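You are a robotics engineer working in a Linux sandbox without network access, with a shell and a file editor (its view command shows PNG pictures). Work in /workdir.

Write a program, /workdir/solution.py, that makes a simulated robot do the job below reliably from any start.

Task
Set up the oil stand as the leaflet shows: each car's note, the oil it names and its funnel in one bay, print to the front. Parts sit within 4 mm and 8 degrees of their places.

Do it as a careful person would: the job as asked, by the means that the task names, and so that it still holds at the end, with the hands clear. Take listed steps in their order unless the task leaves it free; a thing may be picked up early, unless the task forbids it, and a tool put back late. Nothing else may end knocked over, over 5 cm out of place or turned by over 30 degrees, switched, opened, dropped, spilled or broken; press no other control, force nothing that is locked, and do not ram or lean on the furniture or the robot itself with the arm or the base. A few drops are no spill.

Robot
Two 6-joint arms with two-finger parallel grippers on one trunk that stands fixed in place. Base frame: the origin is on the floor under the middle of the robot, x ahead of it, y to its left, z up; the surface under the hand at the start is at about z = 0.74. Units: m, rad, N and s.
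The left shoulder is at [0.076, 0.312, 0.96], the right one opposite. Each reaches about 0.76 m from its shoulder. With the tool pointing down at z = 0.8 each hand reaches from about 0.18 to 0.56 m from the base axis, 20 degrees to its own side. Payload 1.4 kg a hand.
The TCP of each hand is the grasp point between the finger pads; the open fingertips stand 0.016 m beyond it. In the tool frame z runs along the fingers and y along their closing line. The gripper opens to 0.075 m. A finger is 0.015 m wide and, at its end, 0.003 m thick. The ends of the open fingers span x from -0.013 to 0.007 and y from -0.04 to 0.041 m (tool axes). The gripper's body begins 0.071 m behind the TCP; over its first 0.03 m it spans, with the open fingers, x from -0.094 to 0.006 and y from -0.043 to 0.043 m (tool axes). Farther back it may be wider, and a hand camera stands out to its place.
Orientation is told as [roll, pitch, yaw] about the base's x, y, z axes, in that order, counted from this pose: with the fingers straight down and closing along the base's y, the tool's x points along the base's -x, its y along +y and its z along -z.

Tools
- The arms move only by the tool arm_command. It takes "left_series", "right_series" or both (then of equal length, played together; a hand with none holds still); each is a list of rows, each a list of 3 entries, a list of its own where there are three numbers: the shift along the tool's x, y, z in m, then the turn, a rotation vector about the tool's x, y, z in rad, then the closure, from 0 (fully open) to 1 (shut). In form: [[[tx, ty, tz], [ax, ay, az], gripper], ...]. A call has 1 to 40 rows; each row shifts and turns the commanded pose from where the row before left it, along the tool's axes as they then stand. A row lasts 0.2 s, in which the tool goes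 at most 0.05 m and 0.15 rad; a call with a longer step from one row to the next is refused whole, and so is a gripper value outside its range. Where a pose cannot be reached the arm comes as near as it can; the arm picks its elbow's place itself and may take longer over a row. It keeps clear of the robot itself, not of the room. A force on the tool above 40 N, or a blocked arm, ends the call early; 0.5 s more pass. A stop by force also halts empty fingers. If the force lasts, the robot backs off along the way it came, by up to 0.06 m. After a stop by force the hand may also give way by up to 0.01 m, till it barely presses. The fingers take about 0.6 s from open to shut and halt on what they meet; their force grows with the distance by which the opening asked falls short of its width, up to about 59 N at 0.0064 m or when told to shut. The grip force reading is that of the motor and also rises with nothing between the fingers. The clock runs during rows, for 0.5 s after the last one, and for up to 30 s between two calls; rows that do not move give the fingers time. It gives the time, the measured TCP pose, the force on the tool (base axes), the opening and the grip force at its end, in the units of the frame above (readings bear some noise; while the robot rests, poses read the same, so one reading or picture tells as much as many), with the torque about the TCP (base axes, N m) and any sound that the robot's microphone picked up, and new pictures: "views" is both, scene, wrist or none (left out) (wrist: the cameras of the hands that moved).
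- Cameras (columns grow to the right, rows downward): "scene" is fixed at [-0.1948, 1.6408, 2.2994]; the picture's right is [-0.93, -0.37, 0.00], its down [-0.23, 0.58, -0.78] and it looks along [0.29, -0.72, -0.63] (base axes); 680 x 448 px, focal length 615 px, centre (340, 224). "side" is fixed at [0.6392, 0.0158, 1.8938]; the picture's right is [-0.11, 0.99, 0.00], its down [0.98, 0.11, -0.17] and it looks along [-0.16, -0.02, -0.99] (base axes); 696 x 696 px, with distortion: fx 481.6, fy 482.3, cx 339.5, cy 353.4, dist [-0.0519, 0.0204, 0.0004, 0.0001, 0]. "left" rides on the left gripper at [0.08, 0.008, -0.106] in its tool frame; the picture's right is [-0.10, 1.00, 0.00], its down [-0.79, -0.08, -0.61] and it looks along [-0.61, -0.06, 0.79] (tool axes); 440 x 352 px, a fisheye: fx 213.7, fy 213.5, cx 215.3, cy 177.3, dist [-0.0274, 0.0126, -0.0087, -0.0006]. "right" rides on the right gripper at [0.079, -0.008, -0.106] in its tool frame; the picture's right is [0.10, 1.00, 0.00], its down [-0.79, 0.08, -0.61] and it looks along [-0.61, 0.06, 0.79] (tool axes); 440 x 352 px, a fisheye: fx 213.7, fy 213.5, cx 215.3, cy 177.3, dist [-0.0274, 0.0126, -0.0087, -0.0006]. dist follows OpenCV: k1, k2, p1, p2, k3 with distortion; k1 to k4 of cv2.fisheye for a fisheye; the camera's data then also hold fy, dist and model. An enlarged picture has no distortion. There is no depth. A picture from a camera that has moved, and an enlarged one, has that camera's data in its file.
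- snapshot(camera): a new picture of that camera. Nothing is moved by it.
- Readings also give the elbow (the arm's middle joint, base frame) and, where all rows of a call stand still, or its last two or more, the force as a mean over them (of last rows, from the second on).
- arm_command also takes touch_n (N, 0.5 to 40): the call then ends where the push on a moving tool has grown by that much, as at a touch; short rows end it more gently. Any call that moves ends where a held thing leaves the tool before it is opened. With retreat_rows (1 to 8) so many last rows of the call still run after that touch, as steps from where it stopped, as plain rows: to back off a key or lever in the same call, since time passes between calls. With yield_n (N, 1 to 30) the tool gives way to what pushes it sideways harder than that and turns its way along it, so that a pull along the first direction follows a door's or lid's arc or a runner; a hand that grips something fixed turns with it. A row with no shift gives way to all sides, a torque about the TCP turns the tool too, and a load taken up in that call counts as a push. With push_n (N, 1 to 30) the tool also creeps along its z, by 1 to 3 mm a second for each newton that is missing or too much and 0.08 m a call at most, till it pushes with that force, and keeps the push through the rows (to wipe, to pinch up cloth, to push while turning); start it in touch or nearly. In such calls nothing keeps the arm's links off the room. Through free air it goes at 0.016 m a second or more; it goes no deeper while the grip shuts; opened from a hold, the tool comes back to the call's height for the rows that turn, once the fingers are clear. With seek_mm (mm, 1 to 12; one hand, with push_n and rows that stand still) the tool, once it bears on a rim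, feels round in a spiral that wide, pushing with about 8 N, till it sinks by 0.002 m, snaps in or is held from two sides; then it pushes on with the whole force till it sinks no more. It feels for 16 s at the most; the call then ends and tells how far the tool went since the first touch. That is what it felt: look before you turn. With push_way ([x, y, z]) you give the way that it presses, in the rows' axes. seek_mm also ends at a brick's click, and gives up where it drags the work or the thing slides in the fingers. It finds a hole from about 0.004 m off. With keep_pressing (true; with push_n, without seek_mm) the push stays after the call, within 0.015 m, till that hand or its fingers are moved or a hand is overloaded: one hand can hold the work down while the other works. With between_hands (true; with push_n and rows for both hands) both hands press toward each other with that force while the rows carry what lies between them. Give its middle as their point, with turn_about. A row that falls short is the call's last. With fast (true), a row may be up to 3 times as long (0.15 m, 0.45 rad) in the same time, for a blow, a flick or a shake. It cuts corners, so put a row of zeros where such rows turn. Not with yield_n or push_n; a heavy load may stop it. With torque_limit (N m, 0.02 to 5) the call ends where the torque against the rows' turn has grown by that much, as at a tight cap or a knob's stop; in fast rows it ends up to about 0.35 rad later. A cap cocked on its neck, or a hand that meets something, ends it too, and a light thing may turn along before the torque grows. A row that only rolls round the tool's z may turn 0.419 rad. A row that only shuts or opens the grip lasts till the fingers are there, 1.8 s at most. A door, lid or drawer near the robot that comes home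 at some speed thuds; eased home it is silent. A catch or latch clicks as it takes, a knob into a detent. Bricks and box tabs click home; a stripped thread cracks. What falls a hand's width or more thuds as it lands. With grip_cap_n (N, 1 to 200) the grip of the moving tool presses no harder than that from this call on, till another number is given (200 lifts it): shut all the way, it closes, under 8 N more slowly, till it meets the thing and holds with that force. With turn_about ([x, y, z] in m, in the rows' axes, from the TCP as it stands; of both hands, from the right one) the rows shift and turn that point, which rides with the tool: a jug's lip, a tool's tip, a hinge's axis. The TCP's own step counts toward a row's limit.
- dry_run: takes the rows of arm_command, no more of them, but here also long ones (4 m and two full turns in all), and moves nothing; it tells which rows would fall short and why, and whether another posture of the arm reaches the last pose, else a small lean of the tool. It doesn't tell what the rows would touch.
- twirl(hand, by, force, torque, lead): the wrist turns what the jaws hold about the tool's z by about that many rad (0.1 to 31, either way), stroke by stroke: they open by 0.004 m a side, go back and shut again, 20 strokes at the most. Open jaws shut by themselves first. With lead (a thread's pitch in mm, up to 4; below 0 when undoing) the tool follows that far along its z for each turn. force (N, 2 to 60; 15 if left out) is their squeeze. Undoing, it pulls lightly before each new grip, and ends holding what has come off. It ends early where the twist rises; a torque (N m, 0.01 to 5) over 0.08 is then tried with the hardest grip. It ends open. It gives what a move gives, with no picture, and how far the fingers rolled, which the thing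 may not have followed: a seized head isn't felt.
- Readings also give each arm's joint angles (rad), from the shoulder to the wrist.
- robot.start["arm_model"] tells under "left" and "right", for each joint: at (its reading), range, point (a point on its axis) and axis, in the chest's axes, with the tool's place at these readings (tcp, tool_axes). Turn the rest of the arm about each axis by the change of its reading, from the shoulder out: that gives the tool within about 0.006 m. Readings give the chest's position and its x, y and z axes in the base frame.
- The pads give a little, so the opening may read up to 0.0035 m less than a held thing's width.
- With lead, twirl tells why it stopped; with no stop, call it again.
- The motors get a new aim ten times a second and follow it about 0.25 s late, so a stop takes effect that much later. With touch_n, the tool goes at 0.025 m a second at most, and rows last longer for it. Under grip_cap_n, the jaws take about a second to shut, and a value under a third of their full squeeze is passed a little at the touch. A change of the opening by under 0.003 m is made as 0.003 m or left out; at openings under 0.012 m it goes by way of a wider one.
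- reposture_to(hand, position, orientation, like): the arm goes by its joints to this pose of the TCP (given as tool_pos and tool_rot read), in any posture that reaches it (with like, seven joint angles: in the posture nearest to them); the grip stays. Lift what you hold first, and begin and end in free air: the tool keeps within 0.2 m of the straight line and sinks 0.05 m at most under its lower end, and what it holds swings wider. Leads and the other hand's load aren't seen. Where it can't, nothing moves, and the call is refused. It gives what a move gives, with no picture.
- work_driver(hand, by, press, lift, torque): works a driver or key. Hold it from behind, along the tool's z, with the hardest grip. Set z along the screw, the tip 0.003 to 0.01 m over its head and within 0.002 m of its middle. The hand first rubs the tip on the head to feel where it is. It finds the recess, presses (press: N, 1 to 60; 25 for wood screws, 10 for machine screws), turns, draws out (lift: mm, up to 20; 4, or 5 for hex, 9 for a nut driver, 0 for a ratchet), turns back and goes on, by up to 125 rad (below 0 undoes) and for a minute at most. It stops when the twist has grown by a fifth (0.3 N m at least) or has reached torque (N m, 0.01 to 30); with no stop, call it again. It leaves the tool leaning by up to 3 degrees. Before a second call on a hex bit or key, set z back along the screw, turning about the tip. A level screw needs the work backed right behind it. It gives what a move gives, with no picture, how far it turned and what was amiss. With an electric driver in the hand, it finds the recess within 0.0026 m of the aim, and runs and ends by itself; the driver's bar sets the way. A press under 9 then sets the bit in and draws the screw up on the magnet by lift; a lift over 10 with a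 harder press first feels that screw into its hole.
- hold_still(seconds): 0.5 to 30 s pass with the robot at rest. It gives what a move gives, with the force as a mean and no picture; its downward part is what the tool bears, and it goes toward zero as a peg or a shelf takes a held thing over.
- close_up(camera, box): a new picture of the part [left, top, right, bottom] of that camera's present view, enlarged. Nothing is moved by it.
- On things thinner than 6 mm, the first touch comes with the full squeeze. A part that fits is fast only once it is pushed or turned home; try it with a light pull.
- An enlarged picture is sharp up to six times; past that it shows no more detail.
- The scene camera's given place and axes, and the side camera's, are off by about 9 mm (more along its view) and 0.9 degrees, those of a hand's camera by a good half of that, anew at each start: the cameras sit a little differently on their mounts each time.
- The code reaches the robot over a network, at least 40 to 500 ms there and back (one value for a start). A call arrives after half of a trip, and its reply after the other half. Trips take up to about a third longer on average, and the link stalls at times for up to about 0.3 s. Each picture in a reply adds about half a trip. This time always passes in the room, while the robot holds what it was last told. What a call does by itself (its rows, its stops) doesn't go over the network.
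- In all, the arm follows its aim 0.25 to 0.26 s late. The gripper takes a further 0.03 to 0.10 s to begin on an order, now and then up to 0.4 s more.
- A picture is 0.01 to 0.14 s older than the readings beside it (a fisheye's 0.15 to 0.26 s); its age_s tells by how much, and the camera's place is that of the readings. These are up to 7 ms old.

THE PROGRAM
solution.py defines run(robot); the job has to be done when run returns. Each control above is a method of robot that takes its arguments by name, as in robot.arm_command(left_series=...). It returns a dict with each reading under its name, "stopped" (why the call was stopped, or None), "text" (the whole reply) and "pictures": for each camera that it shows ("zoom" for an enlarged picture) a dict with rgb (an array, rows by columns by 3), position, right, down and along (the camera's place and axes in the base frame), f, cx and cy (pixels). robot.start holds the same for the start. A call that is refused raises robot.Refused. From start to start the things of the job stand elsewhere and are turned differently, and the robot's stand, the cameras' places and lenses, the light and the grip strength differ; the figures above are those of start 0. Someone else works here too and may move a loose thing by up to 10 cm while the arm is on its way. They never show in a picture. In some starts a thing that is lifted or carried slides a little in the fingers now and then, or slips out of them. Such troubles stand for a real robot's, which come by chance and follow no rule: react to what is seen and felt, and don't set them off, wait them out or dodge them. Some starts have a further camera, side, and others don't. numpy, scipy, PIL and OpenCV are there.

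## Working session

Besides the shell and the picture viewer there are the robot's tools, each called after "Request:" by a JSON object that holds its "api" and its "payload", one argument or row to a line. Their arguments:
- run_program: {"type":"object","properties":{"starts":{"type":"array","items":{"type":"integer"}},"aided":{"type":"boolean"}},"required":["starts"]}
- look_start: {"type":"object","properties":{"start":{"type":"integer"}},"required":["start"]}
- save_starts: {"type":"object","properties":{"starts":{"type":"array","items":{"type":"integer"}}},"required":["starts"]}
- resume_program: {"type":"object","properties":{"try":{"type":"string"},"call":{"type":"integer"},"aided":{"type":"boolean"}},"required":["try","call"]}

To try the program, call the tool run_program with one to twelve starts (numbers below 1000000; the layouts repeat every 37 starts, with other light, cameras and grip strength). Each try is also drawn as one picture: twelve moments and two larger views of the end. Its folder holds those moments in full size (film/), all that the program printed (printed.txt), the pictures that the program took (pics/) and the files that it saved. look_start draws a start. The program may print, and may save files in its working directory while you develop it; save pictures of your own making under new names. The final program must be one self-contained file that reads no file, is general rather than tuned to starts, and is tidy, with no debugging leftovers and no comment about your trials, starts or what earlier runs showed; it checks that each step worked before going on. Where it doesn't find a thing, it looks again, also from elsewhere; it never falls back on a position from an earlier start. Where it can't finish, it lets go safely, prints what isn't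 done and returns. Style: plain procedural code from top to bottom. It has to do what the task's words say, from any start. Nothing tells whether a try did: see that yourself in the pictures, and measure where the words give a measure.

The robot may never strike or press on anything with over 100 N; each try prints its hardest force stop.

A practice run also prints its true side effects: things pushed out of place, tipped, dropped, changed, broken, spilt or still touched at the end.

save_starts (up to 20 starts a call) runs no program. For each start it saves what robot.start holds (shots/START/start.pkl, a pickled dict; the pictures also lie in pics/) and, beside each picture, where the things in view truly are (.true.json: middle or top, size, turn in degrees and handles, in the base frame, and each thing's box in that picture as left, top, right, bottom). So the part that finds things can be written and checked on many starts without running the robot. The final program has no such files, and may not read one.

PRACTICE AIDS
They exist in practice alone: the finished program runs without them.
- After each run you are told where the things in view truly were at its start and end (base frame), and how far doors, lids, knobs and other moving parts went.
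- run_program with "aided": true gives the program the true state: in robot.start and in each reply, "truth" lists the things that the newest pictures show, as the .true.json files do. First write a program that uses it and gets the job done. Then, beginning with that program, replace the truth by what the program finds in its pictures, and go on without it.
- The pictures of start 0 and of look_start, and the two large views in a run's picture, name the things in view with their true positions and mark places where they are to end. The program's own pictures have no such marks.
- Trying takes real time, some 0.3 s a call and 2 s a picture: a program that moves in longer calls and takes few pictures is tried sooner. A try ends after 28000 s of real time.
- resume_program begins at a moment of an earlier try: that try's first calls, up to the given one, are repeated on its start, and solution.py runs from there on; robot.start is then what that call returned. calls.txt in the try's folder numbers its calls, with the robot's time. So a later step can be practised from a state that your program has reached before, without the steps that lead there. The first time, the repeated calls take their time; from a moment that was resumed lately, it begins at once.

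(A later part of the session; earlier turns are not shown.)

Request:
{"api": "run_program", "payload": {
  "starts": [1,10],
  "aided": true
}}

```text
start 1: the program ran to its end; ended at 1574 s after 507 calls; force stops 0; side effects: none; picture: runs/027_start1/film.png
truly, at the start (base frame, m): drip tray middle [0.292, 0.068, 0.749], turned -91.0 degrees; funnel rail middle [0.195, 0.021, 0.746], turned -92.0 degrees; orange oil note middle [0.41, 0.265, 0.768], turned -90.0 degrees; small grey oil bottle middle [0.553, 0.038, 0.813], turned 170.0 degrees; small orange funnel middle [0.445, -0.182, 0.76], turned 33.0 degrees; blue oil note middle [0.368, 0.265, 0.768], turned -90.0 degrees; small blue oil bottle middle [0.562, 0.2, 0.813], turned -120.0 degrees; small blue funnel middle [0.53, -0.182, 0.76], turned 33.0 degrees; green oil note middle [0.452, 0.265, 0.768], turned -90.0 degrees; small green oil bottle middle [0.62, -0.247, 0.813], turned -76.0 degrees; small green funnel middle [0.35, -0.182, 0.76], turned 147.0 degrees; measuring glass middle [0.285, -0.328, 0.782], turned -90.0 degrees; measuring glass middle [0.22, -0.328, 0.782], turned -90.0 degrees; orange flow cup middle [0.359, -0.328, 0.771], turned -90.0 degrees; red flow cup middle [0.427, -0.328, 0.771], turned -90.0 degrees; measuring glass middle [0.285, -0.396, 0.782], turned -90.0 degrees
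truly, at the end (base frame, m): drip tray middle [0.485, 0.051, 0.759], turned -91.0 degrees; funnel rail middle [0.485, 0.05, 0.854], turned -90.0 degrees; orange oil note middle [0.373, 0.129, 0.774], turned -90.0 degrees; small grey oil bottle middle [0.425, 0.127, 0.823], turned -90.0 degrees; small orange funnel middle [0.484, 0.122, 0.845], turned -96.0 degrees; blue oil note middle [0.328, 0.019, 0.741], turned -90.0 degrees; small blue oil bottle middle [0.425, 0.051, 0.823], turned -89.0 degrees; small blue funnel middle [0.485, 0.045, 0.845], turned -89.0 degrees; green oil note middle [0.452, 0.265, 0.768], turned -90.0 degrees; small green oil bottle middle [0.426, -0.027, 0.823], turned -90.0 degrees; small green funnel middle [0.485, -0.033, 0.845], turned -92.0 degrees; measuring glass middle [0.285, -0.328, 0.782], turned -90.0 degrees; orange flow cup middle [0.359, -0.328, 0.771], turned -90.0 degrees; measuring glass middle [0.22, -0.328, 0.782], turned -90.0 degrees; red flow cup middle [0.427, -0.328, 0.771], turned -90.0 degrees; measuring glass middle [0.285, -0.396, 0.782], turned -90.0 degrees
truly, parts that move: spray bottle trigger turns from 0 (shut) to 20 (open) degrees: -0 at the start, -0 to -0 on the way, -0 at the end
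.2 -0. ] w 1.5 F [-0.4  0.4  1. ] g 29
497  1545 in hand   blue note     m 0.37/0.93/12 at [-63.2 229.4  46.7] r [15.1 -0.4  0.2] d [14.2  0.6  9.3  0.3 15.2  1. ] stand 0.86 true [-63.5 214.   60. ] yaw -89 tilt 0
SETBACK the blue note has slipped
504  1560 find      blue note     m 0.00/0.04/13 at [-63.2  -0.5  67.3] r [-0.1 -6.5 -0.3] true [-107.5  -31.     1. ] yaw -90 tilt 90
507  1574 find      blue note     m 0.99/0.99/46 at [-107.7  -31.     1. ] r [ 0.2 90.  -0.2] true [-107.5  -31.     1. ] yaw -90 tilt 90
PLAN call 507 blue note set cost inf left yaw -90 lean -30 y -1 to [-60.5   0.   10.4   0.   -6.5   0. ]
Traceback (most recent call last):
  File "solution.py", line 1696, in run
    work(job,[t for t in job.things.values() if t.goal is not None])
    ~~~~^^^^^^^^^^^^^^^^^^^^^^^^^^^^^^^^^^^^^^^^^^^^^^^^^^^^^^^^^^^^
  File "solution.py", line 1609, in work
    set_part(job, part)
    ~~~~~~~~^^^^^^^^^^^
  File "solution.py", line 1587, in set_part
    raise Setback(f"the {part.name} could not be set")
<run_path>.Setback: the blue note could not be set
CPU 237 CLOCK 1574
=====================================================================================================================================================================================================================================================================================================================================================================================================================================================================================================================================================================================================================================================================================================================================================================================================================================================================================================================================================================================================================================================================================================================================================================================================================================================================================================================================================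===================================================================================================

start 10: the program ran to its end; ended at 1327 s after 478 calls; force stops 0; side effects: none; picture: runs/027_start10/film.png
truly, at the start (base frame, m): drip tray middle [0.414, -0.015, 0.749], turned -85.0 degrees; funnel rail middle [0.322, -0.12, 0.746], turned -82.0 degrees; orange oil note middle [0.51, 0.165, 0.768], turned -90.0 degrees; small grey oil bottle middle [0.633, 0.146, 0.813], turned -57.0 degrees; small orange funnel middle [0.545, -0.282, 0.76], turned 33.0 degrees; blue oil note middle [0.468, 0.165, 0.768], turned -90.0 degrees; small blue oil bottle middle [0.67, 0.251, 0.813], turned -46.0 degrees; small blue funnel middle [0.63, -0.282, 0.76], turned 33.0 degrees; green oil note middle [0.552, 0.165, 0.768], turned -90.0 degrees; small green oil bottle middle [0.76, -0.336, 0.813], turned -159.0 degrees; small green funnel middle [0.45, -0.282, 0.76], turned 147.0 degrees; measuring glass middle [0.32, -0.496, 0.782], turned -90.0 degrees; measuring glass middle [0.32, -0.428, 0.782], turned -90.0 degrees; measuring glass middle [0.385, -0.496, 0.782], turned -90.0 degrees; measuring glass middle [0.385, -0.428, 0.782], turned -90.0 degrees; green flow cup middle [0.459, -0.496, 0.771], turned -90.0 degrees
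truly, at the end (base frame, m): drip tray middle [0.585, -0.051, 0.759], turned -90.0 degrees; funnel rail middle [0.585, -0.05, 0.854], turned -90.0 degrees; orange oil note middle [0.476, 0.028, 0.774], turned -90.0 degrees; small grey oil bottle middle [0.525, 0.027, 0.823], turned -88.0 degrees; small orange funnel middle [0.585, 0.022, 0.845], turned -85.0 degrees; blue oil note middle [0.438, -0.043, 0.747], turned -89.0 degrees; small blue oil bottle middle [0.525, -0.05, 0.823], turned -87.0 degrees; small blue funnel middle [0.585, -0.055, 0.845], turned -89.0 degrees; green oil note middle [0.552, 0.165, 0.768], turned -90.0 degrees; small green oil bottle middle [0.525, -0.128, 0.823], turned -89.0 degrees; small green funnel middle [0.585, -0.133, 0.845], turned -90.0 degrees; measuring glass middle [0.385, -0.428, 0.782], turned -90.0 degrees; orange flow cup middle [0.459, -0.428, 0.771], turned -90.0 degrees; measuring glass middle [0.32, -0.428, 0.782], turned -90.0 degrees; small red oil bottle middle [0.745, 0.212, 0.813], turned -90.0 degrees; oil stand leaflet middle [0.839, -0.05, 0.873], turned -90.0 degrees
truly, parts that move: spray bottle trigger turns from 0 (shut) to 20 (open) degrees: -0 at the start, -0 to -0 on the way, -0 at the end
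5] [-0.1  0.2 -0.2] w 1.5 F [-0.5 -0.5 -0.1] g 27
471  1310 bottom    blue note     miss [-0.6 -0.2 -3.2] [-0.2 -0.1  0.2] w 1.5 F [-0.3  0.4 -0.2] g 27
472  1314 level     blue note     miss [ 0.1 -3.6 -3.2] [0.1 0.5 0.2] w 1.5 F [-0.4 -0.1  0.3] g 27
476  1319 find      blue note     m 0.85/0.85/46 at [-86.6 -18.    4.8] r [-13.8 -10.8 -23.2] true [-97.5   7.    7. ] yaw -89 tilt 105
478  1326 find      blue note     m 0.37/0.55/59 at [-40.6   4.1  19.2] r [ 9.   6.4 22.8] true [-97.5   7.    7. ] yaw -89 tilt 105
PLAN call 478 blue note set cost inf left yaw -90 lean -30 y -1 to [-60.5   0.   10.4   0.   -6.5   0. ]
Traceback (most recent call last):
  File "solution.py", line 1696, in run
    work(job,[t for t in job.things.values() if t.goal is not None])
    ~~~~^^^^^^^^^^^^^^^^^^^^^^^^^^^^^^^^^^^^^^^^^^^^^^^^^^^^^^^^^^^^
  File "solution.py", line 1609, in work
    set_part(job, part)
    ~~~~~~~~^^^^^^^^^^^
  File "solution.py", line 1587, in set_part
    raise Setback(f"the {part.name} could not be set")
<run_path>.Setback: the blue note could not be set
CPU 150 CLOCK 1326
=====================================================================================================================================================================================================================================================================================================================================================================================================================================================================================================================================================================================================================================================================================================================================================================================================================================================================================================================================================================================================================================================================================================================================================================================================================================================================================================================================================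===================================================================================================
```

```bash
cd /workdir; ./pr 027_start1 'note|MOVED|STOP|SETB' | tail -50; echo; ./pr 027_start10 'note|MOVED|STOP|SETB' | tail -40
```

```text
 28 94 find note rack m 0.75/0.75/629 at [-25.5 215.3 7.] r [-0 0 -0.] 
SETBACK the grey bottle is not where it was
SETBACK the grey bottle is not where it was
SETBACK the grey bottle is not where it was
SETBACK the grey bottle is not where it was
SETBACK the grey bottle is not where it was
SETBACK the grey bottle is not where it was
SETBACK the grey bottle is not where it was
SETBACK no free way for the left arm
SETBACK the grey bottle is not where it was
SETBACK the grey bottle is not where it was
PLAN call 428 orange note set cost 0.5 left yaw 90 lean -20 y 11 to [-60.5 78 10.4 0 -6.5 0.]
432 1415 pre-grasp orange note m 0.98/0.98/36 at [-24.8 215.2 28.] r [-0 0 -0.] true [-25.5 215 28.] yaw -90 tilt 0
435 1420 gripped orange note miss [-0.9 1.1 0.1] [0.1 0.2 0.2] w 1.1 F [-0.3 0.6 0.4] g 50
437 1424 in hand orange note m 0.62/0.99/19 at [-25 214.4 59.6] r [0 -0.1 -0.5] d [-0 -0.2 0.3 -0 -0.1 0.2] stand 0.83 true [-25.5 214 59.] yaw -90 tilt 1
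439 1430 in hand orange note m 0.63/0.99/19 at [-63.8 79 67.6] r [0.1 -6.3 -0.4] d [0 -0.3 1.2 -0.2 -0.4 0.3] stand 0.73 true [-64.5 79 69.] yaw -90 tilt 7
442 1437 hover orange note miss [-0.2 -0.2 -0.1] [-0 -0.4 -0.3] w 1.5 F [-0.4 0.6 1.1] g 29
443 1438 in hand orange note m 0.62/0.98/19 at [-63.8 77.8 56.4] r [-8.7 -6.7 -0.9] d [-0.3 -0.3 1.3 -0.2 -0.4 0.1] stand 0.76 true [-64.5 78 59.] yaw -91 tilt 12
444 1441 hover orange note miss [-0.1 0.6 0.1] [0.1 0.2 0.3] w 1.5 F [-0.8 -0.1 0.2] g 29
445 1443 down 1 orange note miss [0.4 -0.9 -0.4] [-0.2 -0.3 -0.4] w 1.5 F [-0.3 -0.5 0.3] g 29
446 1444 bottom orange note miss [2.5 1.3 -1.2] [0 -0.4 0.3] w 1.5 F [0.1 -0.2 -0.4] g 29
447 1448 level orange note miss [1.6 2.3 -0.6] [-0.9 -0.3 -0.4] w 1.5 F [-0.1 -0.7 -1.6] g 29
451 1454 find orange note m 0.99/0.99/35 at [-61.9 78.8 34.] r [-0.7 -6.8 -0.] true [-62.5 79 34.] yaw -90 tilt 6
PLAN call 451 blue note set cost 0.9 left yaw -90 lean 20 y -1 to [-60.5 0 10.4 0 -6.5 0.]
454 1465 pre-grasp blue note m 0.88/0.88/47 at [-68.1 214.3 28.] r [-0 0 0.1] true [-67.5 215 28.] yaw -90 tilt 0
460 1477 gripped blue note miss [-0.3 0.6 -1.4] [0 -0.1 0.1] w 0.7 F [0.1 0.3 0.9] g 55
SETBACK the fingers missed the blue note
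465 1485 find blue note m 0.90/0.96/28 at [-68.7 216.2 28.] r [-0 0 0.5] true [-67.5 215 28.] yaw -90 tilt 0
PLAN call 465 blue note set cost 1.3 left yaw -90 lean -0 y -1 to [-60.5 0 10.4 0 -6.5 0.]
468 1490 pre-grasp blue note m 0.92/0.92/41 at [-68.7 215.8 28.] r [-0 0 -0.2] true [-67.5 215 28.] yaw -90 tilt 0
471 1496 gripped blue note miss [0.9 0.1 -1.9] [0 -0 -0.2] w 0.7 F [0.5 0.2 -0.2] g 55
SETBACK the fingers missed the blue note
476 1503 find blue note m 0.85/0.85/30 at [-68.5 215.8 28.] r [-0 0 -0.6] true [-67.5 215 28.] yaw -90 tilt 0
PLAN call 476 blue note set cost 1.5 left yaw -90 lean 30 y 9 to [-60.5 0 10.4 0 -6.5 0.]
479 1509 pre-grasp blue note m 0.73/0.73/43 at [-68.5 215.7 28.] r [-0 0 0.5] true [-67.5 215 28.] yaw -90 tilt 0
482 1514 gripped blue note miss [1.4 -1.5 0.] [-0.1 -0.1 0.2] w 0.7 F [0 -0.2 -0.1] g 55
SETBACK the fingers missed the blue note
487 1522 find blue note m 0.81/0.94/26 at [-66.3 219.3 28.] r [-0 0 0.7] true [-66.5 215 28.] yaw -90 tilt 3
489 1528 find blue note m 0.77/0.77/64 at [-65.5 214.6 28.] r [-0 0 2.] true [-66.5 215 28.] yaw -90 tilt 3
PLAN call 489 blue note set cost 1.9 left yaw -90 lean 35 y -11 to [-60.5 0 10.4 0 -6.5 0.]
492 1536 pre-grasp blue note m 0.90/0.90/36 at [-65.8 214.9 28.] r [-0 0 1.1] true [-66.5 215 28.] yaw -90 tilt 3
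495 1542 gripped blue note miss [-0.9 -1.7 -0.8] [-0.2 0.2 -0.] w 1.5 F [-0.4 0.4 1.] g 29
497 1545 in hand blue note m 0.37/0.93/12 at [-63.2 229.4 46.7] r [15.1 -0.4 0.2] d [14.2 0.6 9.3 0.3 15.2 1.] stand 0.86 true [-63.5 214 60.] yaw -89 tilt 0
SETBACK the blue note has slipped
504 1560 find blue note m 0.00/0.04/13 at [-63.2 -0.5 67.3] r [-0.1 -6.5 -0.3] true [-107.5 -31 1.] yaw -90 tilt 90
507 1574 find blue note m 0.99/0.99/46 at [-107.7 -31 1.] r [0.2 90 -0.2] true [-107.5 -31 1.] yaw -90 tilt 90
PLAN call 507 blue note set cost inf left yaw -90 lean -30 y -1 to [-60.5 0 10.4 0 -6.5 0.]
<run_path>.Setback: the blue note could not be set

407 1162 in hand orange note m 0.32/0.79/12 at [-63.8 77.1 58.3] r [-9.5 -7.3 -0.3] d [0.8 -0 -0.1 -0.7 -0.3 0.1] stand 0.73 true [-67.5 67 82.] yaw -92 tilt 27
410 1169 hover orange note miss [0.7 -0.1 -1.1] [0 -0.1 0.1] w 1.5 F [-1 -0.6 0.5] g 30
411 1171 down 1 orange note miss [0.8 0 -1.2] [-0 -0.1 0.1] w 1.5 F [1.6 1.3 0.3] g 31
412 1172 bottom orange note miss [0.8 0 -1.2] [-0 -0.1 0.1] w 1.5 F [-0.1 0.5 0.7] g 30
413 1176 level orange note miss [1.8 5.3 -1.6] [-0.9 -0.1 0.3] w 1.5 F [-1.6 -0.4 -0.8] g 30
417 1181 find orange note m 0.41/0.94/13 at [-57.8 82.9 32.2] r [-0.6 -4.6 1.9] true [-60.5 65 41.] yaw -91 tilt 12
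PLAN call 417 blue note set cost 0.7 left yaw -90 lean 30 y 9 to [-60.5 0 10.4 0 -6.5 0.]
420 1186 pre-grasp blue note m 0.67/0.67/43 at [-71.4 217.7 28.1] r [-0 0 -0.5] true [-68.5 215 28.] yaw -90 tilt 3
423 1192 gripped blue note miss [1.4 -1.6 -0.6] [0.2 -0.3 -0.3] w 1.5 F [-0.1 0.1 -0.1] g 32
425 1195 in hand blue note m 0.25/0.94/8 at [-71.4 235.4 36.9] r [11.2 -0.1 -0.9] d [17.7 0.3 10.8 0.1 11.3 0.5] stand 0.89 true [-71.5 215 58.] yaw -90 tilt 0
427 1201 in hand blue note m 0.21/0.63/13 at [-63.5 14.5 68.8] r [20.8 -4.6 -0.2] d [-4 0.6 0.8 1.9 20.9 -0.] stand 0.62 true [-65.5 -14 92.] yaw -91 tilt 13
429 1206 hover blue note miss [-0.2 0.2 1.2] [-0.2 -0.3 0.1] w 1.5 F [0.6 -0.1 0.7] g 32
430 1207 in hand blue note m 0.09/0.49/9 at [-65.2 0.1 58.8] r [-7.4 -6.6 -0.] d [-1.5 0.3 0.6 -0.3 2 -0.2] stand 0.65 true [-68.5 -9 84.] yaw -91 tilt 19
432 1212 hover blue note miss [-0.1 0 -0.7] [0 -0.1 -0.] w 1.5 F [1.7 -0.6 -0.2] g 32
433 1213 down 1 blue note miss [-0.6 0.2 -2.] [-0.1 0.2 -0.] w 1.5 F [1.2 0.3 0.1] g 31
434 1214 bottom blue note miss [0.4 -0.3 -1.6] [-0.3 -0.1 -0.] w 1.5 F [-0.5 1.3 0.1] g 31
435 1218 level blue note miss [1 6.2 -3.] [-0.3 0.2 -0.1] w 1.5 F [-0.9 0.7 -0.9] g 32
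439 1224 find blue note m 0.25/0.86/22 at [-59.3 4.6 34.3] r [0.4 -6.5 3.] true [-61.5 -5 40.] yaw -90 tilt 11
 STOP call 440 stopped in row 16 (left hand): the arm was blocked; the commanded pose is now the measured one
SETBACK the left arm ended early: stopped in row 16 (left hand): the arm was blocked; the commanded pose is now the measured one
442 1231 find blue note m 0.07/0.75/13 at [-59.1 0.2 42.7] r [10.6 -5.3 3.8] true [-61.5 -5 40.] yaw -90 tilt 11
445 1242 find blue note m 0.22/0.53/94 at [-56.9 -1.5 34.4] r [-0 0 3.5] true [-61.5 -5 40.] yaw -90 tilt 11
448 1255 find blue note m 0.20/0.32/42 at [16.6 214.9 28.] r [-0 0 -0.3] true [-61.5 -5 40.] yaw -90 tilt 11
450 1261 find blue note m 0.44/0.60/176 at [-59.5 -2.1 42.5] r [-5.5 -6.3 2.1] true [-61.5 -5 40.] yaw -90 tilt 11
PLAN call 450 blue note set cost 1.8 right yaw 90 lean 30 y -9 to [-60.5 0 10.4 0 -6.5 0.]
454 1278 pre-grasp blue note m 0.76/0.81/47 at [-60 -5.3 38.1] r [-6 -4.3 0.8] true [-61.5 -5 40.] yaw -90 tilt 11
458 1285 gripped blue note miss [-0.4 0.3 1.2] [-0.2 0 -0.5] w 1.5 F [-0.8 -0.2 0.5] g 28
460 1288 in hand blue note m 0.32/0.74/13 at [-59.7 -32.8 53.1] r [-32.1 -4.4 1.] d [15.7 -0.7 6.3 -0 25.9 -1.] stand 0.67 true [-62.5 -5 69.] yaw -89 tilt 11
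462 1293 in hand blue note m 0.27/0.64/13 at [-61.6 -0.6 65.1] r [-0.4 -5.8 -0.7] d [0.7 -0.7 -0.6 -0.3 0.1 0.7] stand 0.71 true [-65.5 16 94.] yaw -89 tilt 22
464 1298 hover blue note miss [-0.1 0.2 -1.2] [-0 0 0.1] w 1.5 F [-0.8 -0.3 -0.1] g 27
465 1299 in hand blue note m 0.26/0.75/13 at [-61.9 -0.2 56.8] r [9.3 -7.4 1.] d [0.9 0.7 0.3 0.1 -0.3 -0.9] stand 0.68 true [-66.5 10 89.] yaw -86 tilt 31
469 1307 hover blue note miss [0.6 0.9 -1.2] [-0.1 -0.2 -0.1] w 1.5 F [-0.5 -0.2 -0.8] g 27
MOVED 470 orange oil note [-62.5 67 40.] -91.0 at 469 -> [-59.5 78 34.] -90.0 0
470 1309 down 1 blue note miss [0.2 -1.3 -1.5] [-0.1 0.2 -0.2] w 1.5 F [-0.5 -0.5 -0.1] g 27
471 1310 bottom blue note miss [-0.6 -0.2 -3.2] [-0.2 -0.1 0.2] w 1.5 F [-0.3 0.4 -0.2] g 27
472 1314 level blue note miss [0.1 -3.6 -3.2] [0.1 0.5 0.2] w 1.5 F [-0.4 -0.1 0.3] g 27
476 1319 find blue note m 0.85/0.85/46 at [-86.6 -18 4.8] r [-13.8 -10.8 -23.2] true [-97.5 7 7.] yaw -89 tilt 105
478 1326 find blue note m 0.37/0.55/59 at [-40.6 4.1 19.2] r [9 6.4 22.8] true [-97.5 7 7.] yaw -89 tilt 105
PLAN call 478 blue note set cost inf left yaw -90 lean -30 y -1 to [-60.5 0 10.4 0 -6.5 0.]
<run_path>.Setback: the blue note could not be set
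```

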